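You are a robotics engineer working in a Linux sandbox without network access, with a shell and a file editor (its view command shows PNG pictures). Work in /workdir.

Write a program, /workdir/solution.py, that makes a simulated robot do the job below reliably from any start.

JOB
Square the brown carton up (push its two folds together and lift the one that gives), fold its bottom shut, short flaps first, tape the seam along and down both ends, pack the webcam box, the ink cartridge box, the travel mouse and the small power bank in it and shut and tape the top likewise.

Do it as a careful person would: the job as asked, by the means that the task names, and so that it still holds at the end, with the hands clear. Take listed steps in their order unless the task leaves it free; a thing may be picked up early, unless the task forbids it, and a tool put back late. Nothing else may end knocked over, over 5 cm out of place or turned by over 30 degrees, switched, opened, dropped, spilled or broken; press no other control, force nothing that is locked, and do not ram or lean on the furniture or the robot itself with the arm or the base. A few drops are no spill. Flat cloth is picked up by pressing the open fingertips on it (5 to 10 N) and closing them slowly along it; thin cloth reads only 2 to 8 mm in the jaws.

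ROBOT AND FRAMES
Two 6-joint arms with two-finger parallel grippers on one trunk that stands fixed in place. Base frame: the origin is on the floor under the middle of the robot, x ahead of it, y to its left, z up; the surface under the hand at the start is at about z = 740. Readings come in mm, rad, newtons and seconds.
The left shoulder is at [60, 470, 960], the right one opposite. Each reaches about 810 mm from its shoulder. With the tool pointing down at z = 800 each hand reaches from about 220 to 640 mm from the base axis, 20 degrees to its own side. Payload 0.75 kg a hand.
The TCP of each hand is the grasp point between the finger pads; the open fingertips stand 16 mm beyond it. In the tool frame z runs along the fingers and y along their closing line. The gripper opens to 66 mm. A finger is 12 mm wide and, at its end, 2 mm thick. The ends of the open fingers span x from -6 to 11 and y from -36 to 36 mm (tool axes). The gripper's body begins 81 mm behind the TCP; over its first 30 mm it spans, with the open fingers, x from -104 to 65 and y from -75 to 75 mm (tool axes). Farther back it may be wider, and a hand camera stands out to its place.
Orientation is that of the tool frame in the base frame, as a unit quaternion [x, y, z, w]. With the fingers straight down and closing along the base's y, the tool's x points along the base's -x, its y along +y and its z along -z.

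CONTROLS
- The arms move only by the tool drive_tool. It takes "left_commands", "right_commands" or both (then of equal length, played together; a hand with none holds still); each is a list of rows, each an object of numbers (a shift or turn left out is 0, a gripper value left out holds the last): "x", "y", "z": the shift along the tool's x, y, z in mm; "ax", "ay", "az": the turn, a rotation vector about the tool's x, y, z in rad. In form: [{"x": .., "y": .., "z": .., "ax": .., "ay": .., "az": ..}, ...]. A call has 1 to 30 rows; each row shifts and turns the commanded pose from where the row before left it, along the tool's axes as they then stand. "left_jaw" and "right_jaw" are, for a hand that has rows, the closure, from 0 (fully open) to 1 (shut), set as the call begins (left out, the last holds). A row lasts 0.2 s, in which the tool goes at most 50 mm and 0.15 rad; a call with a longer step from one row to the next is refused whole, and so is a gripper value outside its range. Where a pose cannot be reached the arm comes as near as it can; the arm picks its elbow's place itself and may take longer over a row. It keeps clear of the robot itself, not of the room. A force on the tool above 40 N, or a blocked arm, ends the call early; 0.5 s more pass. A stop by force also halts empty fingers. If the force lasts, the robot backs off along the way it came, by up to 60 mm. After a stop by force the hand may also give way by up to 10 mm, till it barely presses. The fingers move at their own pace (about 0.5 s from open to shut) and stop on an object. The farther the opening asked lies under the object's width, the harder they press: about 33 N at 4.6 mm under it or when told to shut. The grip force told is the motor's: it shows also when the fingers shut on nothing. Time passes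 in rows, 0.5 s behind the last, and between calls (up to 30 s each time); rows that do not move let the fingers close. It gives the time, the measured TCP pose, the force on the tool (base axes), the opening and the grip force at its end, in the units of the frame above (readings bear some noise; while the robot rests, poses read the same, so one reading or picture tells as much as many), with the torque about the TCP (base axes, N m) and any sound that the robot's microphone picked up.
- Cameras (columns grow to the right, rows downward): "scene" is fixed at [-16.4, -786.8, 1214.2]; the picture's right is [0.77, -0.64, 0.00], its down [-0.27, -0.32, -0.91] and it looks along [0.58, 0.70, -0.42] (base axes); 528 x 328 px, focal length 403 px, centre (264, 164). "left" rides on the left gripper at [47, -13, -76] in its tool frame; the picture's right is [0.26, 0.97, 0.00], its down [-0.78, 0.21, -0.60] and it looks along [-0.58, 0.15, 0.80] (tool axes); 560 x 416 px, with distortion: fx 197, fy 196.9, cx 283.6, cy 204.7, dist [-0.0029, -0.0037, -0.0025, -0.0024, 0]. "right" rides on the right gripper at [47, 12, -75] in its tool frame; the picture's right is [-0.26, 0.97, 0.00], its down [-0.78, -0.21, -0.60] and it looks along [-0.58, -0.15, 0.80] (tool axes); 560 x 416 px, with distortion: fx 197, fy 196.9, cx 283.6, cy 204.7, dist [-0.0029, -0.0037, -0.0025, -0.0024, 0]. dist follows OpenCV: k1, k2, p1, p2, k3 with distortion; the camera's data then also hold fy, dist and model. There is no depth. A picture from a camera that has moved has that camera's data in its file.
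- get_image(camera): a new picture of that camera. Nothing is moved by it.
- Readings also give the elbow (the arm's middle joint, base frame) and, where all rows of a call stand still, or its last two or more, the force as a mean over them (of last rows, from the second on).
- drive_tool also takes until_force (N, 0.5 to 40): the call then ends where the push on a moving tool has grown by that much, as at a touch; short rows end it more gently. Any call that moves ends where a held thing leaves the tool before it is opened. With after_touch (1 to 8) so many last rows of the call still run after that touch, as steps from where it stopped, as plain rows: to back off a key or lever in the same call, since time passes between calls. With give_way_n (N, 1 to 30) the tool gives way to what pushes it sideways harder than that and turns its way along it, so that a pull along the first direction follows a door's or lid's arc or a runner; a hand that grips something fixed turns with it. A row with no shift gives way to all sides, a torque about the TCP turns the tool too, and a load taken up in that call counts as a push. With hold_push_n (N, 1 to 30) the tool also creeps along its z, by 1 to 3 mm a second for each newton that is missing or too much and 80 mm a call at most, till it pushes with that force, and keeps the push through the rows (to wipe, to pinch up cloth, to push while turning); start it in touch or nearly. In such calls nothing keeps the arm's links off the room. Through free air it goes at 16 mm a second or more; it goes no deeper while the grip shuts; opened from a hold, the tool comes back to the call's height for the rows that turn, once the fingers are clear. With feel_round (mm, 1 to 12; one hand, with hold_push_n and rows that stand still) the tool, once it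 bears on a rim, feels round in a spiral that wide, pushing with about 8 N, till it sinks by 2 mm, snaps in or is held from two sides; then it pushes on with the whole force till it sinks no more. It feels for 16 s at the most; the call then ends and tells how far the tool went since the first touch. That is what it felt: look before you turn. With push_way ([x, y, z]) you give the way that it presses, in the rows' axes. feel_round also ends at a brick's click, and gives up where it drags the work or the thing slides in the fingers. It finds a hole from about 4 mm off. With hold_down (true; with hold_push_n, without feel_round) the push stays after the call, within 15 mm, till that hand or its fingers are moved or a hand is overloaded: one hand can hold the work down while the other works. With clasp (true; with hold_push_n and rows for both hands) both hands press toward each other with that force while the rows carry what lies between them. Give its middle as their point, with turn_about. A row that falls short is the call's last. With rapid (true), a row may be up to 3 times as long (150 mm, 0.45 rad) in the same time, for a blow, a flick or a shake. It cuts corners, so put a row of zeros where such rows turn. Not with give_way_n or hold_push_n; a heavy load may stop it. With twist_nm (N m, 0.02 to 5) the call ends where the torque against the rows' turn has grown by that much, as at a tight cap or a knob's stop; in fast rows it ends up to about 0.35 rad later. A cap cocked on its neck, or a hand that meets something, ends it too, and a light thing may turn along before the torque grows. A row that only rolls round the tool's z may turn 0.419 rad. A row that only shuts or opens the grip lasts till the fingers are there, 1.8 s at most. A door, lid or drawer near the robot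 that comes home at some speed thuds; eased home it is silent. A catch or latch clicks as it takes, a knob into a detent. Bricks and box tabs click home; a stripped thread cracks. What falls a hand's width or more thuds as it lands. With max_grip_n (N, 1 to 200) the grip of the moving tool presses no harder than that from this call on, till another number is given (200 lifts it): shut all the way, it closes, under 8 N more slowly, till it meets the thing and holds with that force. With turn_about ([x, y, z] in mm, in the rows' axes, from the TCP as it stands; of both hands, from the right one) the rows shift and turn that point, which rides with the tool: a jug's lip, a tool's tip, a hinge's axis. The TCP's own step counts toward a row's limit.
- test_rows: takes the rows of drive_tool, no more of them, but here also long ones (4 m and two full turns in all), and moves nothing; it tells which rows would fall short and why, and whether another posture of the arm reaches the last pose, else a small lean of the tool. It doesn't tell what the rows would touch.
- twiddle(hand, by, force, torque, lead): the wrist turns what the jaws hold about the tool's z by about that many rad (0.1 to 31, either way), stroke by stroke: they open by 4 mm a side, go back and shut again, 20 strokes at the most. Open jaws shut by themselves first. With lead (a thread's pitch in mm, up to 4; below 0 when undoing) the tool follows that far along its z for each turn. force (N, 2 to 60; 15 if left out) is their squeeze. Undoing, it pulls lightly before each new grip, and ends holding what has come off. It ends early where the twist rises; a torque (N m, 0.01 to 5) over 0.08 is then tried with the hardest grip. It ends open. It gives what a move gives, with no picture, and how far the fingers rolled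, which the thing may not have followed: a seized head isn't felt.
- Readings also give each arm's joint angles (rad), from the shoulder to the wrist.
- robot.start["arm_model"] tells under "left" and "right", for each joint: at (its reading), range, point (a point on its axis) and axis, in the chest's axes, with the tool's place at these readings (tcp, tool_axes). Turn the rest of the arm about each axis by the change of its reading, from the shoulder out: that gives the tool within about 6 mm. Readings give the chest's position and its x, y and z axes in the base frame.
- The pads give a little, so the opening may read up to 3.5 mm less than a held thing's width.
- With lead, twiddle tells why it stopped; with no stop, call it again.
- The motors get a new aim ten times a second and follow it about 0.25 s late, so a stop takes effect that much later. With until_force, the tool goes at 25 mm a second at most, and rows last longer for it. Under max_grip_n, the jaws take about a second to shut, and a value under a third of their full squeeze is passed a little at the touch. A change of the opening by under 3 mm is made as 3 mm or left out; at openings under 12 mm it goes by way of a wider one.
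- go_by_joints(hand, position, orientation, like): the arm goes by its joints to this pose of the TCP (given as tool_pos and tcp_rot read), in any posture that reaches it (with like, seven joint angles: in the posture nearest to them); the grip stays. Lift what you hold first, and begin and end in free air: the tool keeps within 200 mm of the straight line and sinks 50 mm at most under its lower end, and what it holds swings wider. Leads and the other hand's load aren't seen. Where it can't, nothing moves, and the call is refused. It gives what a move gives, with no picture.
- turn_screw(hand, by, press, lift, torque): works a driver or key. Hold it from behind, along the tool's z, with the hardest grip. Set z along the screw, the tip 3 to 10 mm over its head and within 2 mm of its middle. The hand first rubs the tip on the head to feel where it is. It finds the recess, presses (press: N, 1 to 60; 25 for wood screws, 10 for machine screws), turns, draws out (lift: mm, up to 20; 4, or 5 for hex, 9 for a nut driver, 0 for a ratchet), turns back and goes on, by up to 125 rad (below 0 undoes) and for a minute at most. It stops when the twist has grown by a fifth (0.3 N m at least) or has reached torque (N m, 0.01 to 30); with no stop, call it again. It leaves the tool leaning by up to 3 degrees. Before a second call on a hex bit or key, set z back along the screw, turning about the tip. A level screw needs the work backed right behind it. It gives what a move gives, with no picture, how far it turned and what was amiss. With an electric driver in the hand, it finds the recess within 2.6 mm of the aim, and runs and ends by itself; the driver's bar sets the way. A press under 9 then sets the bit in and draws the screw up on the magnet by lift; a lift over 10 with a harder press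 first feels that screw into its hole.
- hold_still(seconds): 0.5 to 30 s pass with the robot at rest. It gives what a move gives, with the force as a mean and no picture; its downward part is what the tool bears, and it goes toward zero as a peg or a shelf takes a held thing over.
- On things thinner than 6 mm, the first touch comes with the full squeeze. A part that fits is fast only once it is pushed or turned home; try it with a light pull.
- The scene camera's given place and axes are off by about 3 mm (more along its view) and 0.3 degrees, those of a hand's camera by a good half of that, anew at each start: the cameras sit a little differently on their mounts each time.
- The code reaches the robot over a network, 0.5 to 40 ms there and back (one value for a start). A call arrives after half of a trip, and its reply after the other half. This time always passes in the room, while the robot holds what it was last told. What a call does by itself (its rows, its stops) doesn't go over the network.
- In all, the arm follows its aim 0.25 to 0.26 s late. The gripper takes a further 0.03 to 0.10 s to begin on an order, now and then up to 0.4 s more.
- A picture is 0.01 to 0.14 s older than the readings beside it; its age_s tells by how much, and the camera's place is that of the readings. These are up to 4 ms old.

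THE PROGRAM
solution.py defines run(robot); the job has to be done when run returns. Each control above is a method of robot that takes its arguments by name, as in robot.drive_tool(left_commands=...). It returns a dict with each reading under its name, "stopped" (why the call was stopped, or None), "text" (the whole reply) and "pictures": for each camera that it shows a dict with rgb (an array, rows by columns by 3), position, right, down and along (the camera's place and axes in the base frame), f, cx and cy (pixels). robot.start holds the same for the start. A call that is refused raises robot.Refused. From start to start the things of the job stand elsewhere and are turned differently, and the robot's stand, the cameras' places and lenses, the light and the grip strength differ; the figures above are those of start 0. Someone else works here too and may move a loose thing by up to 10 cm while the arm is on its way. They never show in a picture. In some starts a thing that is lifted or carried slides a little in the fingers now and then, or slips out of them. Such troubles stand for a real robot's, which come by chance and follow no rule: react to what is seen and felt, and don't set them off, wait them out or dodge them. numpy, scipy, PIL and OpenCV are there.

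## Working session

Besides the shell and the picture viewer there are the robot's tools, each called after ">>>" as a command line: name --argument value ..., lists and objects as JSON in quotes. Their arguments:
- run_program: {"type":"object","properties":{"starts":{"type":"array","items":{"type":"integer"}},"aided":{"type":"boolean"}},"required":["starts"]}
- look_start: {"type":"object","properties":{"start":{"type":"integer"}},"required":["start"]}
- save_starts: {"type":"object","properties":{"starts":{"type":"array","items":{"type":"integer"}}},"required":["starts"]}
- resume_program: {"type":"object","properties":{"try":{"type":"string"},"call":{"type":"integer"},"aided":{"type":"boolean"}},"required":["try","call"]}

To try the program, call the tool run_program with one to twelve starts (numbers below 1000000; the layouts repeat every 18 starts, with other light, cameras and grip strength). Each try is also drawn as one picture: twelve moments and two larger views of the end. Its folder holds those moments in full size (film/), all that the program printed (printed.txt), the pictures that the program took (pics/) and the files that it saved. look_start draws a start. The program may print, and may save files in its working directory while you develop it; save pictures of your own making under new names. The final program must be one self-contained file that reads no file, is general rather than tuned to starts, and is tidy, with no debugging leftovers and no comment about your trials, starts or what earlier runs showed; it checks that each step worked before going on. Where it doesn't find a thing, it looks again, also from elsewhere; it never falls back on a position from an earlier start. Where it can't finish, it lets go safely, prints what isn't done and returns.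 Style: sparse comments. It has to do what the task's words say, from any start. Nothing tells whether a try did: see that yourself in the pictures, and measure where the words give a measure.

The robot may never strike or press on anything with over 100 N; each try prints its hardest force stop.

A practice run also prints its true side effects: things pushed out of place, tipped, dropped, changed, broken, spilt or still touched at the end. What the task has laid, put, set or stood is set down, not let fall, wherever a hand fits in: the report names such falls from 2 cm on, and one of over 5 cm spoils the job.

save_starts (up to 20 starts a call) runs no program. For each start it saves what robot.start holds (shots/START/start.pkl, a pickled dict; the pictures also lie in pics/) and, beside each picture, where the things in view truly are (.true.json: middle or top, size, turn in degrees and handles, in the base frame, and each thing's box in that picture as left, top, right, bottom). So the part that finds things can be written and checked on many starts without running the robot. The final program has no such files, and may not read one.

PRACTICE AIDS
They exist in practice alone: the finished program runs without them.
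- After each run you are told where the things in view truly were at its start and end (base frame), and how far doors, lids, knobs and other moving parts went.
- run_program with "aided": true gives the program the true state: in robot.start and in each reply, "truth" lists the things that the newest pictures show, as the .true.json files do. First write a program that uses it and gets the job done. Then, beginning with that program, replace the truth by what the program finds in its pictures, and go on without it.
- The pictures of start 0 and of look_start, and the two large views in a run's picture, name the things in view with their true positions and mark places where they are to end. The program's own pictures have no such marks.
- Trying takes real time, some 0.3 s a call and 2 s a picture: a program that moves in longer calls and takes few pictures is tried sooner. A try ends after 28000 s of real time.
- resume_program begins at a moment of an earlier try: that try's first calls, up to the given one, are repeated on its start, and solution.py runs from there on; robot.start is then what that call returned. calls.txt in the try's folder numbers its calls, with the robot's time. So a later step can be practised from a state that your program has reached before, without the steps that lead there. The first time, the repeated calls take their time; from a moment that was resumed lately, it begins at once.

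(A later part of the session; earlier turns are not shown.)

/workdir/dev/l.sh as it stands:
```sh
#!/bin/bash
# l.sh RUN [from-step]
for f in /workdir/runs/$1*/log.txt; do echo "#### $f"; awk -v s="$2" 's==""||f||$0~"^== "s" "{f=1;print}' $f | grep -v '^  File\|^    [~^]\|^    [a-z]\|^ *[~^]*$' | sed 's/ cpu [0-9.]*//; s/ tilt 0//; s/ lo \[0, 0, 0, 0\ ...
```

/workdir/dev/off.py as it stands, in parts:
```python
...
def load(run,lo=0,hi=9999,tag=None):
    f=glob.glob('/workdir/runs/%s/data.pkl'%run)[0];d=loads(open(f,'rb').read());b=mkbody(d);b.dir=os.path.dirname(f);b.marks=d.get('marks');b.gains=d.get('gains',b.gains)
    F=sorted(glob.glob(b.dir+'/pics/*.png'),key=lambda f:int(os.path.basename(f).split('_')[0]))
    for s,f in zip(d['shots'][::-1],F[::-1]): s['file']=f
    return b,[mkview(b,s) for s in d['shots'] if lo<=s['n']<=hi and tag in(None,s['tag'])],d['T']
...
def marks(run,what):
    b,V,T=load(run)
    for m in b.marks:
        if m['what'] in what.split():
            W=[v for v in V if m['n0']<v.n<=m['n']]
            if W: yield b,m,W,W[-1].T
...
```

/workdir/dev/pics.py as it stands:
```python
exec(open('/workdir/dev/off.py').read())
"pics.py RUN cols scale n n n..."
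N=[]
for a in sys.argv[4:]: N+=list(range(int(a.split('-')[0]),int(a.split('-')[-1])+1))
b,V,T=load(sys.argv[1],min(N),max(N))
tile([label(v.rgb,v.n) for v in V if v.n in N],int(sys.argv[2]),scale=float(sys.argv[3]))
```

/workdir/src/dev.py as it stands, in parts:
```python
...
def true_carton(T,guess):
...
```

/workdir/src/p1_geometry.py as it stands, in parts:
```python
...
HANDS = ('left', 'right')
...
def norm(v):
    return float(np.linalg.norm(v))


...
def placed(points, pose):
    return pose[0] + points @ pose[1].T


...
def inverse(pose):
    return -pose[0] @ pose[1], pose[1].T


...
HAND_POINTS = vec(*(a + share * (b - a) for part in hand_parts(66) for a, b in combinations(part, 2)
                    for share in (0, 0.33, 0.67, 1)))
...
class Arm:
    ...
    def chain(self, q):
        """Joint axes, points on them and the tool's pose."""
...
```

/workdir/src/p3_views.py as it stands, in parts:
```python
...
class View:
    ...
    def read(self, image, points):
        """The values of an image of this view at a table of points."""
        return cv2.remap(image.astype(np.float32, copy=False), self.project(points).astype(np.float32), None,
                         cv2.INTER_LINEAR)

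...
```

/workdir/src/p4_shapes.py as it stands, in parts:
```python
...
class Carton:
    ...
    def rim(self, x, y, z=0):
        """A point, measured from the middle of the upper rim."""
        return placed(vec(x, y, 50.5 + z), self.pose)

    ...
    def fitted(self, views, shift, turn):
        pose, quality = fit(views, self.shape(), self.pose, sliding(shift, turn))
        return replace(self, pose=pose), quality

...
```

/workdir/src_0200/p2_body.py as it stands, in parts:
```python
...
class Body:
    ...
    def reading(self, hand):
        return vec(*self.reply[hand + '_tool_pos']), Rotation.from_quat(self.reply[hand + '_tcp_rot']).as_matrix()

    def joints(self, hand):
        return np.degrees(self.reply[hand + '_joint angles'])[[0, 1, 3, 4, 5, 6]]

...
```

```bash
cd /workdir; export OMP_NUM_THREADS=1 OPENBLAS_NUM_THREADS=1; cat > dev/k1.py <<'E'
exec(open('/workdir/dev/off.py').read())
for run in '075_start36 075_start38 075_start41 075_start43 075_start45 075_start49 078_start43'.split():
  k=0
  for b,m,W,T in marks(run,'flaps'):
    if len(m['args'])<2 or m['args'][1][0]!=20: continue
    tr=true_carton(T,m['carton']);k+=1
    if tr is None or k>3 or min(tr.upper[2:])<80: continue
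    out=[]
    for cams in('left right scene','right scene','right','left scene','scene'):
        c,q=m['carton'].fitted([w for w in W if w.camera in cams.split()],14,7)
        e=[placed(c.rim(x,0),inverse(tr.pose)) for x in(110,-110)]
        out.append('%s %+.0f,%+.0f x%+.0f'%(''.join(w[0] for w in cams.split()),e[0][1],e[1][1],(e[0][0]+e[1][0])/2))
    print(run[-2:],m['n'],'t' if c.lower[0] else 'b',' | '.join(out),flush=True)
E
time python dev/k1.py
```

```text
36 267 b lrs +2,+4 x+0 | rs +3,+2 x-1 | r +2,+2 x-1 | ls +2,+4 x+2 | s +4,+5 x+3
36 635 t lrs +4,+2 x+1 | rs +3,+2 x+1 | r +3,+1 x+1 | ls +5,+3 x-4 | s +6,+1 x+1
36 727 t lrs +3,+4 x-0 | rs +4,+2 x+0 | r +3,+2 x-0 | ls +1,+4 x-1 | s +4,+3 x+2
38 261 b lrs -5,+1 x+2 | rs -1,-3 x-1 | r -2,-3 x-3 | ls -9,+2 x+1 | s -2,+5 x+2
38 584 t lrs -2,-1 x+2 | rs -2,-3 x+2 | r -2,-2 x+3 | ls +1,-0 x-2 | s +4,-5 x+3
38 672 t lrs -3,+1 x-2 | rs -3,-2 x+2 | r -2,-2 x+2 | ls -1,+1 x-2 | s +2,-4 x+1
41 265 b lrs -1,+1 x-1 | rs -1,-1 x-4 | r -1,-2 x-4 | ls -7,+0 x-2 | s -3,-1 x-2
41 621 t lrs -2,-0 x-2 | rs -1,-2 x-3 | r -1,-2 x-1 | ls -3,-4 x-2 | s -2,-3 x-2
43 265 b lrs -3,+2 x+1 | rs -2,-1 x+1 | r -3,-1 x+1 | ls +2,+2 x+2 | s +2,+3 x+2
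43 620 t lrs +2,-1 x-0 | rs -2,-1 x+3 | r -2,-1 x+4 | ls +4,+2 x-0 | s +2,+2 x+2
43 706 t lrs -0,+1 x-0 | rs -2,-1 x+3 | r -2,-1 x+3 | ls +4,+2 x-0 | s +2,+2 x+3
45 290 b lrs +2,-3 x-2 | rs +3,-1 x-3 | r +3,-1 x-4 | ls +1,-5 x-2 | s +2,+0 x-1
45 614 t lrs +2,-3 x-3 | rs +1,-1 x-2 | r +1,-1 x-2 | ls -2,-4 x-3 | s +2,-2 x-1
45 702 t lrs +1,-3 x-2 | rs +1,-1 x-2 | r +1,-1 x-2 | ls -1,-4 x-2 | s +2,-2 x-2
49 244 b lrs -5,-3 x+2 | rs -5,-4 x-1 | r -4,-4 x-1 | ls -7,-0 x+1 | s -5,-7 x-1
49 578 t lrs -6,-2 x+2 | rs -6,-4 x+4 | r -5,-4 x+4 | ls -6,-1 x+2 | s -8,-7 x+5
49 662 t lrs -4,-3 x+2 | rs -5,-4 x+4 | r -5,-4 x+4 | ls -6,-2 x+2 | s -7,-8 x+4
real	0m47.552s
user	0m47.606s
sys	0m2.634s
```

```bash
cd /workdir; cat src/x1.py | head -50; grep -h 'roll \[12\|roll \[-12' runs/075*/log.txt | cut -c1-120 | head -50
```

```text
def xseal(j):
    b=j.body;j.take_gun()
    def tru(adopt=False):
        b.robot.get_image(camera='scene');b.robot.get_image(camera='left');T=b.robot.fresh();h=b.pose('right');g=true_roller(T,h);c=true_carton(T,j.carton) or j.carton
        if not g: return 'no truth'
        if adopt: j.held=joined(inverse(h),g);j.carton=replace(j.carton,pose=(c.pose[0],rot(EZ,c.yaw)))
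        X,Y,_=c.pose[1].T;u=g[1][:,0]
        return 'true %s lean %.0f side %.0f piv %.0f op %.1f ff %.0f model %s'%((placed(placed(ROLLER,g),inverse(c.pose))-50.5*EZ).round(),np.degrees(np.arctan2(u@X,-u[2])),np.degrees(np.arcsin(u@Y)),j.pivot_of(joined(inverse(h),g)),b.opening('right'),b.reply['right_finger_force'],j.roller().round())
    def do(poses,step=12,rest=1):
        b.heard='';b.go(right=poses,step=step,rest=rest);return b.heard.replace('heard: ','') or '-'
    j.held=j.in_hand(40)
    j.travel(right=j.roller_at(120,60,4));log(tru(True))
    for lean in (-8,-28):
        j.hover((146,32,lean),(148,10,lean))
        for force in (4,6,8,12):
            j.hover((146,-22,lean));tru(True);j.hover((144,-22,lean))
            h1=do(j.roller_at(124,-22,lean,(-force,0)),rest=2);t=tru()
            h2=do([j.roller_at(146,-22,lean),j.roller_at(146,75,0)],25)
            log(b.robot.n,'far',lean,force,h1,h2,t)
    j.hover((146,32,-20),(146,-33,-20));tru(True);j.hover((144,-33,-20))
    h1=do(j.roller_at(124,-33,-20,(-12,0)),rest=2);log('dab',h1,tru());log(do(j.roller_at(140,-33,-20)))
    b.heard='';j.hover((138,5,-10),(124,30,-1),(100,30,-1));log('round',b.heard,tru(True))
    log('top',do(j.roller_at(90,12,-1,(0,-15))),tru(),do(j.roller_at(25,12,-1,(0,-15))))
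    for z in range(40,111,10):
        h=do(j.roller_at(35,z,-1))
        if h!='-': log('rise',z,h,tru());break
    for y,f in ((0,2),(0,4),(0,6),(0,8),(10,15),(15,15),(20,15),(28,15)):
        Y=j.carton.pose[1][:,1]*-y
        b.go(right=moved(j.roller_at(60,30,-1),Y),rest=1);b.settle('right')
        h1=do(moved(j.roller_at(60,12,-1,(0,-f)),Y),rest=2);t=tru();h2=do(j.roller_at(60,110,-1),25)
        log(b.robot.n,'top',y,f,h1,h2,t)
    above = moved(b.pose('left'), 45 * EZ)
    b.go(left=[above, moved(above, 130 * j.carton.pose[1][:, 1]), j.over_carton(-60, 130, 110)])
    j.hover((40,32,-1));tru(True);do([j.roller_at(40,12,0,(0,-15)),j.roller_at(-100,12,0,(0,-15))]);log(tru())
    j.hover((-112, 36, 0), (-134, 32, 30), (-146, 24, 60))
    b.go(left=[j.over_carton(0, 60, 50), j.over_carton(0, 3, 20)], left_jaw=1, rest=1);b.settle('left')
    b.go(left=j.left.bearing(j.over_carton(0, 3, 0), -15 * EZ, j.carton.rim(0, 3)), step=8, rest=1)
    for lean in (70,55,40):
        for force in (6,9,13):
          try:
            j.hover((-146,20,lean),(-146,-24,lean));tru(True);j.hover((-142,-24,lean))
            h1=do(j.roller_at(-124,-24,lean,(force,0)),rest=2);t=tru()
            h2=do([j.roller_at(-150,-24,lean),j.roller_at(-160,80,40)],25)
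            log(b.robot.n,'near',lean,force,h1,h2,t)
          except Setback as e: log(lean,force,e)
    j.return_gun();j.is_taped();raise StopIteration
Dev.seal=xseal
  297 394s roll [124, -22, -8, [-8, 0]] False [103.4  -6.7 -37.7] op 24 F [  6.  -4. -12.]
  298 396s roll [124, 8.0, -8, [-8, 0]] True [101.8  -1.1  -6.7] op 24 F [  5.  -5. -11.]
  329 434s roll [-124, -18, 82, [12, 0]] True [-76.7  -3.6  -1.1] op 22 F [-2. 13. -8.]
  330 436s roll [-124, -44, 82, [12, 0]] True [-73.2  -2.3 -13.6] op 22 F [-2. 11. -3.]
  333 437s roll [-124, -70, 82, [14, 0]] False [-70.9  -0.9 -29. ] op 23 F [-3.  3.  6.]
  934 1234s roll [124, -22, -8, [-8, 0]] True [ 97.2  -4.8 -38.5] op 25 F [  6.  -4. -12.]
  291 415s roll [124, -22, -8, [-8, 0]] True [ 96.4  -0.3 -22.7] op 23 F [  6.  -4. -11.]
  292 416s roll [124, -7.0, -8, [-8, 0]] True [96.4 -0.2 -9.3] op 23 F [  6.  -3. -11.]
  323 455s roll [-124, -18, 82, [12, 0]] True [-116.7    1.8  -15.4] op 22 F [-14.  19.  -9.]
  324 457s roll [-124, -44, 82, [12, 0]] True [-112.2    1.8  -32.8] op 23 F [-8.  2.  0.]
  327 459s roll [-124, -65.0, 82, [14, 0]] False [-111.5    0.1  -53.3] op 24 F [-12.  10.  -4.]
  701 963s roll [124, -22, -8, [-8, 0]] True [ 98.3  -9.6 -40.4] op 24 F [  7.  -4. -12.]
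  873 1201s roll [124, -22, -8, [-8, 0]] True [ 93.3  -7.3 -40.1] op 24 F [  6.  -3. -13.]
  293 400s roll [124, -22, -4, [-8, 0]] True [ 98.6   3.6 -25.6] op 23 F [  2.  -4. -10.]
  294 401s roll [124, -4.0, -4, [-8, 0]] False [98.2  1.8 -4.6] op 23 F [ -1.  -5. -10.]
  324 438s roll [-124, -18, 82, [12, 0]] True [-122.4    1.3  -12.3] op 24 F [-15.  23.  -8.]
  325 440s roll [-124, -44, 82, [12, 0]] True [-120.6    2.1  -21.9] op 24 F [-10.   6.   1.]
  328 442s roll [-124, -70, 82, [14, 0]] False [-116.2   -3.7  -60.8] op 26 F [-16.  19. -10.]
  648 865s roll [124, -22, -8, [-8, 0]] True [ 96.3  -4.  -35.6] op 24 F [  7.  -3. -11.]
  649 866s roll [124, 6.0, -8, [-8, 0]] False [94.7 -0.1 -8.5] op 25 F [  8.  -3. -11.]
  670 889s roll [-124.0, 12, 0, [0, -15]] True [-106.    -1.3   11.8] op 22 F [ 0. -8.  3.]
  680 904s roll [-124, -18, 66, [12, 0]] False [-90.    1.5  -9.3] op 27 F [-8. 20. -8.]
  681 905s roll [-124, -44, 66, [12, 0]] False [-83.4   2.6 -26.3] op 28 F [-7. 17. -6.]
  291 402s roll [124, -22, -8, [-8, 0]] True [100.3  -0.1 -19.6] op 25 F [  9.  -4. -10.]
  292 403s roll [124, -10.0, -8, [-8, 0]] True [100.2  -0.6  -9.6] op 25 F [  7.  -4. -11.]
  322 441s roll [-124, -18, 82, [12, 0]] True [-113.6    2.6  -16.9] op 22 F [-13.  17. -10.]
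  323 442s roll [-124, -44, 82, [12, 0]] True [-110.7    2.7  -30.3] op 23 F [-9.  5. -0.]
  326 444s roll [-124, -70, 82, [14, 0]] True [-109.7   -1.3  -57.9] op 25 F [-14.  16.  -6.]
  647 870s roll [124, -22, -8, [-8, 0]] True [ 90.5  -4.9 -39.5] op 25 F [  8.  -2. -11.]
  733 984s roll [124, -22, -8, [-8, 0]] True [ 93.   -5.6 -40. ] op 25 F [  6.  -2. -12.]
  816 1094s roll [124, -22, -8, [-8, 0]] True [ 97.1  -6.1 -39.3] op 25 F [  7.  -3. -12.]
  817 1096s roll [124, 9.0, -8, [-8, 0]] False [95.5 -1.8 -8.3] op 26 F [ 10.  -3. -12.]
  318 426s roll [124, -22, -8, [-8, 0]] True [ 97.5   0.4 -24.7] op 24 F [  8.  -3. -11.]
  319 427s roll [124, -5.0, -8, [-8, 0]] False [97.3 -0.  -6.5] op 24 F [  5.  -4. -12.]
  338 447s roll [-120.0, 12, 0, [0, -15]] True [-108.2   -0.5    5. ] op 22 F [-1. -4.  3.]
  348 463s roll [-124, -18, 82, [12, 0]] True [-112.2    2.4  -10.1] op 24 F [-11.  17.  -9.]
  349 464s roll [-124, -44, 82, [12, 0]] False [-110.4    3.6  -24. ] op 24 F [-9.  6.  1.]
  642 840s roll [124, -22, -8, [-8, 0]] True [ 98.7  -0.5 -32.4] op 24 F [  6.  -2. -12.]
  273 346s roll [124, -22, -8, [-8, 0]] True [ 98.1  -0.8 -22.4] op 23 F [  8.  -2. -10.]
  274 347s roll [124, -8.0, -8, [-8, 0]] True [97.6  0.5 -9. ] op 23 F [  7.  -2. -12.]
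  305 386s roll [-124, -18, 82, [12, 0]] True [-109.8    1.2  -20.6] op 22 F [-13.  16. -10.]
  306 387s roll [-124, -44, 82, [12, 0]] True [-108.5    0.9  -35.1] op 22 F [-10.   3.   1.]
  309 389s roll [-124, -69.0, 82, [14, 0]] False [-105.8    1.7  -59.9] op 23 F [-12.   7.  -2.]
  854 1108s roll [124, -22, -8, [-8, 0]] True [ 96.5  -8.1 -41. ] op 24 F [  7.  -3. -12.]
```

```bash
cd /workdir; export OMP_NUM_THREADS=1 OPENBLAS_NUM_THREADS=1; for s in 43 49; do dev/l.sh 075_start$s seal | sed -n 2,30p | grep -v '^ b' | cut -c1-110 | sed '/^== close/,$d'; done; cat dev/faces.py; python dev/faces.py 078_start43:694,736,764,796,826
```

```text
== seal call 265 clock 361.8 real 672
 269 366s gun at [ 440.9 -401.5] -7 true None
 283 393s locate q 0.77 [385.1 -80.9 866.4] yaw -32.7 sh 90 up [90,90,86,88]  err [1.6 1.2] -0.5
 285 393s gun q 0.51 seen [116.5 -39.6 69.8] model [118.4 -8.6 59.5] piv 51/42 lean 3 side -9 op 22  err true 
 288 396s gun q 0.43 seen [155.9 -8.8 2.4] model [148.6 -5.2 11. ] piv 42/41 lean -8 side -2 op 22  err true [
 291 402s roll [124,-22,-8,[-8,0]] True [100.3 -0.1 -19.6] op 25 F [ 9. -4. -10.]
 292 403s roll [124,-10.0,-8,[-8,0]] True [100.2 -0.6 -9.6] op 25 F [ 7. -4. -11.]
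 297 406s gun q 0.52 seen [95.9 5.7 37. ] model [100. -0.1 37.8] piv 41/43 lean -2 side 4 op 22  err true [95.
 301 412s roll [90,12,-1,[0,-15]] True [99.4 3.7 6.3] op 22 F [3. 0. 8.]
 302 414s roll [25,12,0,[0,-15]] True [35.4 4.9 6.4] op 22 F [ 7. 3. 10.]
 305 418s gun q 0.31 seen [ 48.2 -26.2 7.4] model [38.2 3.8 6.4] piv 43/34 lean 4 side -7 op 22  err true [28.
 306 421s roll [-50.0,12,0,[0,-15]] True [-39.4 0.7 6.9] op 22 F [4. 2. 9.]
 308 421s gun q 0.38 seen [-43.3 7.7 7.6] model [-39.4 0.7 6.9] piv 34/36 lean 1 side 4 op 22  err true [-51. 
 309 423s roll [-92.0,12,0,[0,-15]] True [-78.3 1.8 7. ] op 22 F [-0. -6. 3.]
 311 423s gun q 0.43 seen [-82.9 4.1 7.7] model [-79. 1.8 7. ] piv 36/37 lean 2 side 3 op 22  err true [-90. 1
 312 425s roll [-113.0,12,0,[0,-15]] True [-105.3 -0.6 6.8] op 22 F [-1. -6. 4.]
 320 437s gun q 0.46 seen [-156.6 -0.4 -19.7] model [-146.4 4.3 -7.7] piv 37/36 lean 79 side 1 op 22  err true
 322 441s roll [-124,-18,82,[12,0]] True [-113.6 2.6 -16.9] op 22 F [-13. 17. -10.]
 323 442s roll [-124,-44,82,[12,0]] True [-110.7 2.7 -30.3] op 23 F [-9. 5. -0.]
 325 442s gun q 0.49 seen [-124.4 -13.1 -41. ] model [-120. 0.6 -30.3] piv 36/32 lean 80 side -5 op 23  err tr
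 326 444s roll [-124,-70,82,[14,0]] True [-109.7 -1.3 -57.9] op 25 F [-14. 16. -6.]
 !! 327 447.9 ['heard: snap']
 340 473s shear q 0.41 [391.3 -78.3 866.4] yaw -30.0 sh 90 up [90,90,86,88]  err [-0.1 -0.9] -0.4 sh 91 [90. 9
 340 473s flaps q 0.42 [390.8 -78.3 866.4] yaw -29.9 sh 90 up [-12,27,78,70]
 BAD err [-0.6 -0.8 0. ] -0.3 true [391.4 -77.4 866.4] yaw -29.6 sh 91 up [90,90,90,90] lo [0,0,2,-1]
 344 480s tape [1]
== tip call 348 clock 482.7 real 904
 352 484s locate q 0.41 [393.8 -79.4 866.4] yaw -29.8 sh 91 up [90,90,90,90]  err [ 2.4 -2. ] -0.2

== seal call 244 clock 302.3 real 624
 248 307s gun at [ 368.3 -473.8] 9 true [373.0,-469.0,769.0]
 263 336s locate q 0.64 [382.4 -73.9 866.5] yaw -28.7 sh 90 up [90,90,90,90]  err [ 0.5 -5.6] -1.5
 265 336s gun q 0.55 seen [114.1 -39.9 65. ] model [113.7 -3.5 55.2] piv 51/41 lean 2 side -11 op 22  err true
 270 341s gun q 0.55 seen [146.3 2.7 4.5] model [145.1 5.5 5.8] piv 41/40 lean -8 side -2 op 22  err true [149
 273 346s roll [124,-22,-8,[-8,0]] True [ 98.1 -0.8 -22.4] op 23 F [ 8. -2. -10.]
 274 347s roll [124,-8.0,-8,[-8,0]] True [97.6 0.5 -9. ] op 23 F [ 7. -2. -12.]
 279 351s gun q 0.57 seen [103.8 6.1 34.5] model [102.2 -0.1 37.9] piv 40/41 lean -0 side 4 op 22  err true [1
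 283 356s roll [90,12,-1,[0,-15]] True [102.5 3. 8.3] op 22 F [4. 0. 9.]
 284 358s roll [25,12,0,[0,-15]] True [38.5 6. 8.4] op 22 F [ 7. 3. 10.]
 287 362s gun q 0.49 seen [32.7 -4.9 9. ] model [36.8 6.8 8.4] piv 41/38 lean 1 side -1 op 22  err true [39. -
 288 365s roll [-43.0,12,0,[0,-15]] True [-28.5 1.4 8.6] op 22 F [ 7. 3. 10.]
 290 365s gun q 0.43 seen [-31.4 -0.9 9. ] model [-28.3 0.5 8.6] piv 38/38 lean 2 side 2 op 22  err true [-29.
 291 368s roll [-96.0,12,0,[0,-15]] True [-81.4 0.2 8.7] op 22 F [ 6. 4. 10.]
 293 368s gun q 0.57 seen [-82.4 5.5 8.9] model [-81.7 1.4 8.7] piv 38/39 lean 3 side 3 op 22  err true [-81. 
 294 370s roll [-118.0,12,0,[0,-15]] True [-105.1 2.5 8.6] op 22 F [2. 0. 6.]
 302 382s gun q 0.40 seen [-140.7 -9. -11.7] model [-144. 2.1 -8.5] piv 39/36 lean 81 side 0 op 22  err true [
 305 386s roll [-124,-18,82,[12,0]] True [-109.8 1.2 -20.6] op 22 F [-13. 16. -10.]
 306 387s roll [-124,-44,82,[12,0]] True [-108.5 0.9 -35.1] op 22 F [-10. 3. 1.]
 308 387s gun q 0.59 seen [-121.8 -1.3 -44.8] model [-118.8 1.6 -35.1] piv 36/35 lean 81 side -1 op 22  err tr
 309 389s roll [-124,-69.0,82,[14,0]] False [-105.8 1.7 -59.9] op 23 F [-12. 7. -2.]
 !! 310 393.4 ['heard: snap']
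 324 423s shear q 0.47 [393.3 -69.4 866.5] yaw -27.5 sh 90 up [90,90,90,90]  err [-1.2 -5.1] -1.6 sh 92 [90. 9
 324 423s flaps q 0.53 [393.4 -69.5 866.5] yaw -27.1 sh 90 up [93,99,77,86]
 BAD err [-1.1 -5.3 0. ] -1.2 true [394.5 -64.2 866.5] yaw -25.9 sh 92 up [90,90,90,90] lo [0,0,2,0]
 328 429s tape [1]
== tip call 332 clock 432.0 real 863
 336 434s locate q 0.49 [395.5 -70.6 866.5] yaw -26.6 sh 92 up [90,90,90,90]  err [ 1. -6.3] -0.6
exec(open('/workdir/dev/off.py').read())
"faces.py RUN[:n,n] ...  unfolded far wall/top/near wall from each view at tape marks (or at calls n)"
def faces(c):
    y=np.arange(-80,81,1.)
    g=lambda P:placed(P,c.pose)+50.5*EZ
    far=np.array([[(113,b,z) for z in np.arange(-101,0,1.)] for b in y]);top=np.array([[(x,b,3) for x in np.arange(112,-112,-1.)] for b in y]);near=np.array([[(-113,b,z) for z in np.arange(0,-101,-1.)] for b in y])
    return [(g(P),c.pose[1]@n) for P,n in((far,EX),(top,EZ),(near,-EX))]
def strip(v,c):
    out=[]
    for P,n in faces(c):
        ok=unit(v.position-P[80,50])@n>0.08
        out.append(v.read(v.rgb,P)*ok*(0.5+0.5*v.read(v.clear,P))[...,None])
    return np.clip(255*(np.concatenate(out,axis=1)*v.gain/200)**0.7,0,255).astype(np.uint8)
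if __name__=='__main__':
  ims=[]
  for a in sys.argv[1:]:
    run=a.split(':')[0];M=load(run,0,0)[0].marks
    for n in (map(int,a.split(':')[1].split(',')) if ':' in a else [m['n'] for m in M if m['what']=='tape']):
        m=min(M,key=lambda m:abs(m['n']-n));b,V,T=load(run,n-2,n)
        ims+=[label(strip(v,m['carton']),'%s %d %s'%(run[-2:],v.n,v.camera[0])) for v in V]
  tile(ims,3)
```

View /workdir/v/a.png

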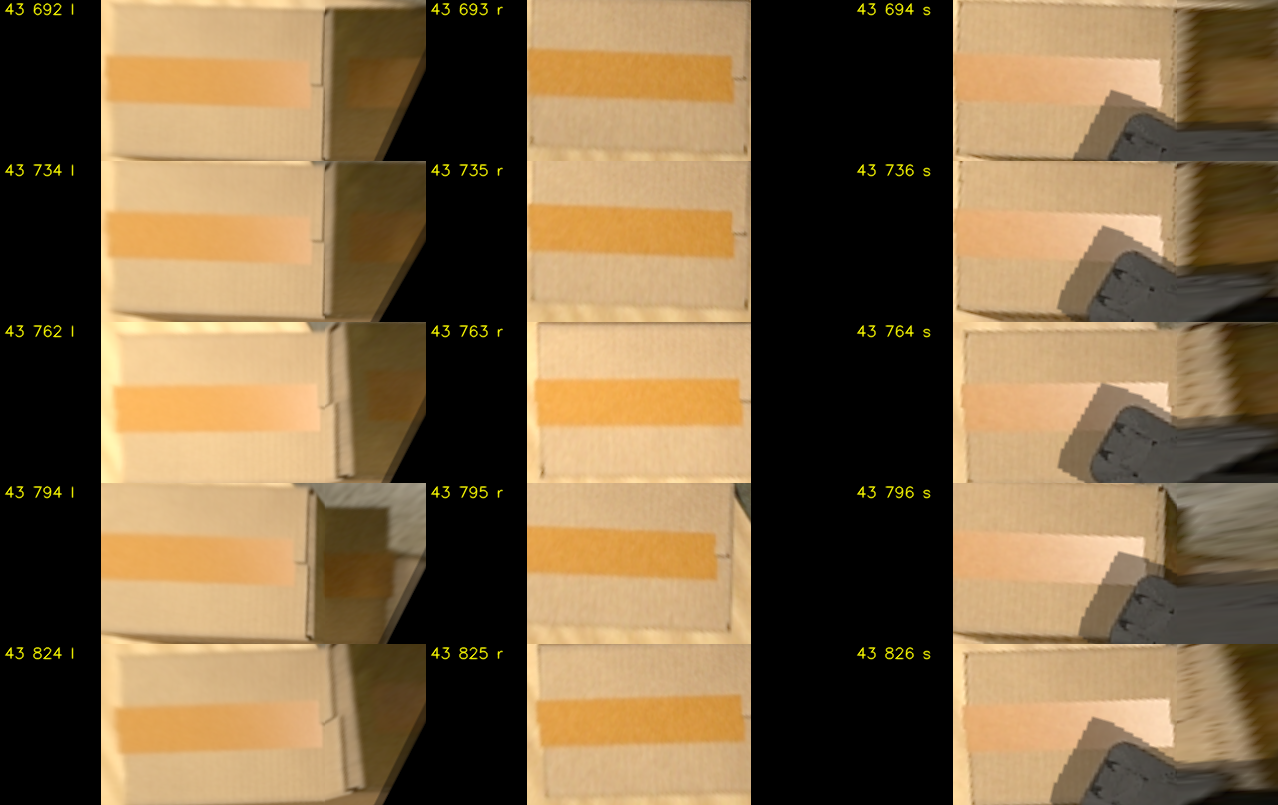

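```bash
cd /workdir; dev/l.sh 075_start47 square | cut -c1-200 | head -40; dev/l.sh 075_start39 square | grep -v '^ b' | cut -c1-200 | head -50; grep -h 'other arm' runs/075_start47/*.txt | head -3 | cut -c1-400
```

```text
#### /workdir/runs/075_start47/log.txt

== square call 114 clock 190.8 real 428
 118 194s shear q 0.55 [ 368.5 -296.2 746.3] yaw -117.3 sh 2 up [0,0,0,0]  err [-4.4 0.2] 0.5 sh 2 [ 0. -0. 0. 0.]
 !! 122 205.0 ['right hand out of reach,approached as far as the arm can: row 3 (row 3: the arm would meet the othe']
 122 205s SETBACK a pose was out of reach @ square_up:1275 drag:1206
 !! 126 205.8 ['right hand out of reach,approached as far as the arm can: row 1 (row 1: the arm would meet the othe']
 !! 127 207.0 ['right hand out of reach,approached as far as the arm can: row 1 (row 1: the arm would meet the othe']
 127 207s SETBACK a pose was out of reach @ square_up:1271 watch:910 travel:906 travel:352
 !! 132 208.9 ['right hand out of reach,approached as far as the arm can: row 1 (row 1: the arm would meet the othe']
 !! 133 209.7 ['right hand out of reach,approached as far as the arm can: row 1 (row 1: the arm would meet the othe']
 133 210s SETBACK a pose was out of reach @ square_up:1271 watch:910 travel:906 travel:352
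 !! 138 211.5 ['right hand out of reach,approached as far as the arm can: row 1 (row 1: the arm would meet the othe']
 !! 139 212.3 ['right hand out of reach,approached as far as the arm can: row 1 (row 1: the arm would meet the othe']
 139 212s SETBACK a pose was out of reach @ square_up:1271 watch:910 travel:906 travel:352
 !! 144 214.3 ['right hand out of reach,approached as far as the arm can: row 1 (row 1: the arm would meet the othe']
 !! 145 215.1 ['right hand out of reach,approached as far as the arm can: row 1 (row 1: the arm would meet the othe']
 145 215s SETBACK a pose was out of reach @ square_up:1271 watch:910 travel:906 travel:352
end call 148 clock 215.1 real 477

#### /workdir/runs/075_start39/log.txt

== square call 139 clock 236.5 real 495
 143 241s shear q 0.54 [ 468.8 -382.5 746.3] yaw -68.7 sh 2 up [0,0,0,0]  err [-2.3 -3.6] -0.4 sh 2 [0. 0. 0. 0.]
 !! 146 250.1 ['right hand out of reach,approached as far as the arm can: row 15 (row 15: the arm would meet the ot']
 146 250s SETBACK a pose was out of reach @ square_up:1275 drag:1204
 155 259s shear q 0.24 the carton is not as expected [ 468.8 -382.5 746.3] yaw -68.7 sh 2 up [0,0,0,0]
 BAD err [ 23.8 -186.3 -0.2] -6.4 true [ 445.1 -196.1 746.5] yaw -62.3 tilt 1 sh 2 up [0,0,0,0]
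 163 273s locate q 0.50 [ 379.4 -105.7 746.3] yaw -87.9 sh 2 up [0,0,0,0]  err [ 0.4 -3.1] -0.5
 182 298s shear q 0.53 [384.4 -22. 818.7] yaw -90.2 sh 90 up [0,0,0,0]  err [ 0.4 -6. ] -2.0 sh 89 [ 0. -0. 0. 0.]
 194 321s shear q 0.52 [390.1 -86. 817.8] yaw -88.7 sh 81 up [0,0,0,0]  err [-0.4 2.6] -0.5 sh 86 [ 0. -0. 0. 0.]
== stand call 194 clock 321.3 real 635
 198 324s locate q 0.51 [390.1 -86.5 817.8] yaw -88.5 sh 81 up [0,0,0,0]  err [-0.4 2.1] -0.3
 212 346s locate q 0.09 [426.6 -86.5 866.5] yaw -31.3 sh 96 up [0,0,0,0]  err [ 0.2 -3.2] -0.1
== close call 212 clock 346.2 real 676
 216 349s shear q 0.52 [426.6 -86.5 866.5] yaw -31.3 sh 96 up [0,0,0,0]  err [ 0.2 -3.2] -0.1 sh 97 [ 0. -0. -1. 0.]
 216 349s flaps q 0.51 [426.4 -85.9 866.5] yaw -31.6 sh 96 up [0,-1,1,-1]  err [-0.1 -2.6] -0.4 sh 97 [ 0. -0. -1. 0.]
 254 385s shear q 0.49 [425.1 -85.7 866.5] yaw -34.5 sh 93 up [90,90,1,-1]  err [ 1.4 -3.7] -0.3 sh 93 [97. 98. -1. -1.]
 254 385s flaps q 0.51 [425.2 -85.8 866.5] yaw -34.7 sh 93 up [4,100,1,-1]
 BAD err [ 1.4 -3.9 0.1] -0.5 true [423.7 -81.9 866.4] yaw -34.1 sh 93 up [97,98,-1,-1] lo [0,0,1,1]
 !! 258 395.6 ['left hand out of reach,approached as far as the arm can: row 2 (row 2: joint 2 at its end (1 is at ']
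 258 396s SETBACK a pose was out of reach @ shut:1761 close:1482 close_empty:1443 recentre:973 slide:960 settle:311
 !! 262 396.9 ['left hand out of reach,approached as far as the arm can: row 3 (row 3: joint 2 at its end (1 is at ']
 267 405s shear q 0.51 [423. -85.2 866.4] yaw -34.9 sh 90 up [97,98,-1,-1]  err [-0.7 -3.2] -0.7 sh 93 [97. 98. -1. -1.]
 267 405s flaps q 0.51 [423.2 -84.9 866.4] yaw -35.0 sh 90 up [95,98,-1,-1]  err [-0.5 -2.9] -0.8 sh 93 [97. 98. -1. -1.]
 !! 271 415.2 ['left hand out of reach,approached as far as the arm can: row 1 (row 1: joint 2 at its end (1 is at ']
 271 415s SETBACK a pose was out of reach @ shut:1761 close:1474 recentre:973 slide:960 settle:311
 !! 275 416.2 ['left hand out of reach,approached as far as the arm can: row 1 (row 1: joint 2 at its end (1 is at ']
 280 424s shear q 0.52 [422.9 -84.7 866.4] yaw -35.3 sh 90 up [95,98,-1,-1]  err [-0.8 -2.7] -1.1 sh 93 [97. 98. -1. -1.]
 280 424s flaps q 0.52 [422.8 -84.3 866.4] yaw -35.2 sh 90 up [95,99,-1,-1]  err [-1. -2.3] -1.0 sh 93 [97. 98. -1. -1.]
 280 424s SETBACK a pose is out of reach @ shut:1761 close:1474 recentre:973 slide:958 travel:906 travel:344 swing:325
 288 430s shear q 0.53 [424.3 -85.7 866.4] yaw -34.8 sh 93 up [95,99,-1,-1]  err [ 0.6 -3.7] -0.7 sh 93 [97. 98. -1. -1.]
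 288 430s flaps q 0.55 [424.8 -85.4 866.4] yaw -34.7 sh 93 up [97,98,1,-1]  err [ 1.1 -3.4] -0.6 sh 93 [97. 98. -1. -1.]
 288 430s SETBACK a pose is out of reach @ shut:1761 close:1474 recentre:973 slide:958 travel:906 travel:344 swing:325
end call 291 clock 429.6 real 830
```

```bash
cd /workdir; cat dev/dry2.py; ls v/stock*.pkl | wc -l
```

```text
exec(open('/workdir/dev/off.py').read())
import traceback
class Kin:
    def __init__(s,start):
        s.start=dict(start);s.r=dict(start);s.arms={h:Arm(h) for h in HANDS};s.Q={h:[] for h in HANDS};s.t=0;s.job=None;s.gap=999
    def drive_tool(s,**kw):
        r=dict(s.r,stopped=None,text='heard: rip');P={}
        for h in HANDS:
            p=vec(*r[h+'_tool_pos']),Rotation.from_quat(r[h+'_tcp_rot']).as_matrix();P[h]=[p]
            for row in kw.get(h+'_commands',[]):
                d=vec(*row.values());assert norm(d[:3])<=50 and norm(d[3:])<=.15,d
                p=p[0]+p[1]@d[:3],p[1]@rot(np.degrees(d[3:]));q=s.arms[h].solve(p);s.Q[h].append(np.r_[q,s.arms[h].stretch(p),placed(HAND_POINTS,p)[:,2].min()-740]);P[h].append(p)
            r[h+'_tool_pos']=p[0];r[h+'_tcp_rot']=Rotation.from_matrix(p[1]).as_quat();r[h+'_joint angles']=np.radians(np.insert(s.arms[h].solve(p),2,0))
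            if h+'_jaw' in kw: r[h+'_opening']=max(66*(1-kw[h+'_jaw']),s.w if h=='left' else 19)
        n=max(map(len,P.values()));s.t+=.5+.2*(n-1)
        for i in range(0,n,2):
            a,b=(placed(HAND_POINTS[::4],P[h][min(i,len(P[h])-1)]) for h in HANDS)
            if norm(a.mean(0)-b.mean(0))<330: s.gap=min(s.gap,np.linalg.norm(a[:,None]-b[None],axis=2).min())
        s.r=r;return r
    def hold_still(s,seconds): s.t+=seconds;return s.r
    def report(s,tag):
        o=[]
        for h,Q in s.Q.items():
            if Q: Q=np.array(Q);o.append('%s q2<%.0f q3<%.0f q4 %.0f..%.0f q5>%.0f q6 %.0f..%.0f str %.0f low %.0f jump %.0f'%(h[0],Q[:,1].max(),Q[:,2].max(),Q[:,3].min(),Q[:,3].max(),Q[:,4].min(),Q[:,5].min(),Q[:,5].max(),Q[:,6].max(),Q[:,7].min(),np.abs(np.diff(Q[:,:6],axis=0)).max() if len(Q)>1 else 0))
        print('%-17s t%4.0f gap %3.0f'%(tag,s.t,s.gap),' | '.join(o));s.Q={h:[] for h in HANDS};s.gap=999
class Dry(Job):
    def locate(s,views,*g,**k):
        s.carton=g[0] if g else s.carton;return s.carton
    def see_shear(s,views,shears): return s.carton.shear
    def see_flaps(s,views,idx,angles=0): return min(s.carton.upper[i] for i in idx)
    def see_item(s,name,views,reach): s.body.robot.w=s.items[name].size[1];return s.items[name]
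    def see_gun_in_hand(s,*a): return s.held
    def follow(s,*a): pass
    def lag(s,*a): return 0
    def still_there(s,*a): return True
    def is_packed(s,n): s.travel(left=s.left.gaze(s.carton.rim(0, 0, -10), 330, 14));return True
    def tape_cover(s,v): s.body.robot.report(' check');return [1]*3
    def pop(s,lean):
        Job.pop(s,lean);s.carton=s.carton.sheared(10);return True
    def raise_walls(s):
        s.see_shear=lambda *a:85;Job.raise_walls(s);s.carton=s.carton.sheared(85)
def mk(st,verbose):
    f='/workdir/v/stock%d.pkl'%st
    b,V,T=load('05[67]_start%d'%st) if not os.path.exists(f) else (None,)*3
    if b:
        j=Job(FakeRobot(b.reply));j.body=b;j.take_stock(V);pickle.dump(({k:v for k,v in j.__dict__.items() if k not in('body','left','right')},b.reply),open(f,'wb'))
    d,rep=pickle.load(open(f,'rb'));k=Kin(rep);k.w=0;j=Dry(k);j.__dict__.update(d);j.packed=set();j.body.look=lambda *c:[None];j.body.SAG=np.zeros(3)
    for n in verbose:
        def wrapf(f,n=n):
            def g(*a,**kw):
                k.report('  ..') if any(k.Q.values()) and 0 else None
                r=f(*a,**kw);k.report(' '+n);return r
            return g
        setattr(j,n,wrapf(getattr(j,n)))
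    return j,k
if 'LIB' not in globals():
    upto=sys.argv[1]
    for st in map(int,sys.argv[2:]):
        j,k=mk(st,'drag pop slide stow fold_short_flaps fold_long_flaps take_gun tape_far_end tape_top tape_near_end'.split() if upto=='tidy' else ['drag']);print('start',st)
        find_gun=lambda *a:j.gun
        fit=lambda v,l,p,*a:(p,1)
        Carton.evidence=lambda s,*a:s.shear
        for n,(_,f) in list(zip(NAMES,j.steps()))[1:]:
            try: any(f() for _ in range(3)) or print('NOT DONE')
            except Exception as e: print(n,'FAILED',traceback.format_exc()[-600:]);break
            k.report(n)
            if n=='clear': print('    ',[(i.name[:3],i.pose[0][:2].round().tolist(),round(heading(i.pose[1][:,0]))) for i in j.items.values()])
            if n==upto: break
18
```

```bash
cd /workdir; export OMP_NUM_THREADS=1 OPENBLAS_NUM_THREADS=1; ls runs/075_start47; sed -n 120,128p runs/075_start47/calls.txt | cut -c1-250; cat > dev/k2.py <<'E'
exec(open('/workdir/dev/off.py').read())
def segd(a,b,c,d):
    t=np.linspace(0,1,30)[:,None];return np.linalg.norm((a+t*(b-a))[:,None]-(c+t*(d-c))[None],axis=2).min()
for run,n in(('075_start47',123),('075_start47',128),('075_start39',147)):
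    b,V,T=load(run,n,n);r=b.reply;C={h:b.arms[h].chain(b.joints(h)) for h in HANDS}
    P={h:b.reading(h) for h in HANDS}
    print(run,n,[ (P[h][0].round(),P[h][1][:,2].round(2),P[h][1][:,0].round(2)) for h in HANDS])
    A,B=(placed(HAND_POINTS,P[h]) for h in HANDS);D=np.linalg.norm(A[:,None]-B[None],axis=2);i,k=np.unravel_index(D.argmin(),D.shape)
    print('  gap %.0f'%D.min(),HAND_POINTS[i],HAND_POINTS[k],'axis %.0f'%segd(P['left'][0],C['left'][1][3],P['right'][0],C['right'][1][3]),'wrists',C['left'][1][3].round(),C['right'][1][3].round())
E
python dev/k2.py; python dev/pics.py 075_start47 3 0.8 123-125
```

```text
calls.txt
ck_clear.txt
ck_square.txt
ck_survey.txt
data.pkl
film
film.png
log.txt
pics
printed.txt
solution.py
120 200.6 s drive_tool
121 203.9 s drive_tool
122 205.0 s drive_tool
123 205.0 s get_image
124 205.0 s get_image
125 205.1 s get_image
126 205.8 s drive_tool
127 207.0 s drive_tool
128 207.0 s get_image
075_start47 123 [(array([ 305., -100., 1028.]), array([ 0.2, -0.5, -0.8]), array([-0.3,  0.8, -0.6])), (array([391., -81., 805.]), array([ 0.2,  0.2, -1. ]), array([-0.6, -0.8, -0.2]))]
  gap 5 [15.3 42.9 -3.5] [ -35.   35. -220.] axis 60 wrists [ 264.    6. 1191.] [ 356. -115.  998.]
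075_start47 128 [(array([ 305., -100., 1028.]), array([ 0.2, -0.5, -0.8]), array([-0.3,  0.8, -0.6])), (array([392., -81., 806.]), array([ 0.2,  0.2, -1. ]), array([-0.6, -0.8, -0.2]))]
  gap 6 [15.3 42.9 -3.5] [ -35.   35. -220.] axis 60 wrists [ 264.    6. 1192.] [ 356. -115. 1000.]
075_start39 147 [(array([ 364., -121.,  952.]), array([ 0.3, -0.7, -0.7]), array([-0.2,  0.6, -0.8])), (array([ 428., -128.,  770.]), array([ 0.2,  0.2, -1. ]), array([-0.7, -0.7, -0.3]))]
  gap 10 [-1.9 33.  -3.5] [ -35.    35.  -179.7] axis 48 wrists [ 295.   12. 1084.] [ 384. -165.  961.]
```

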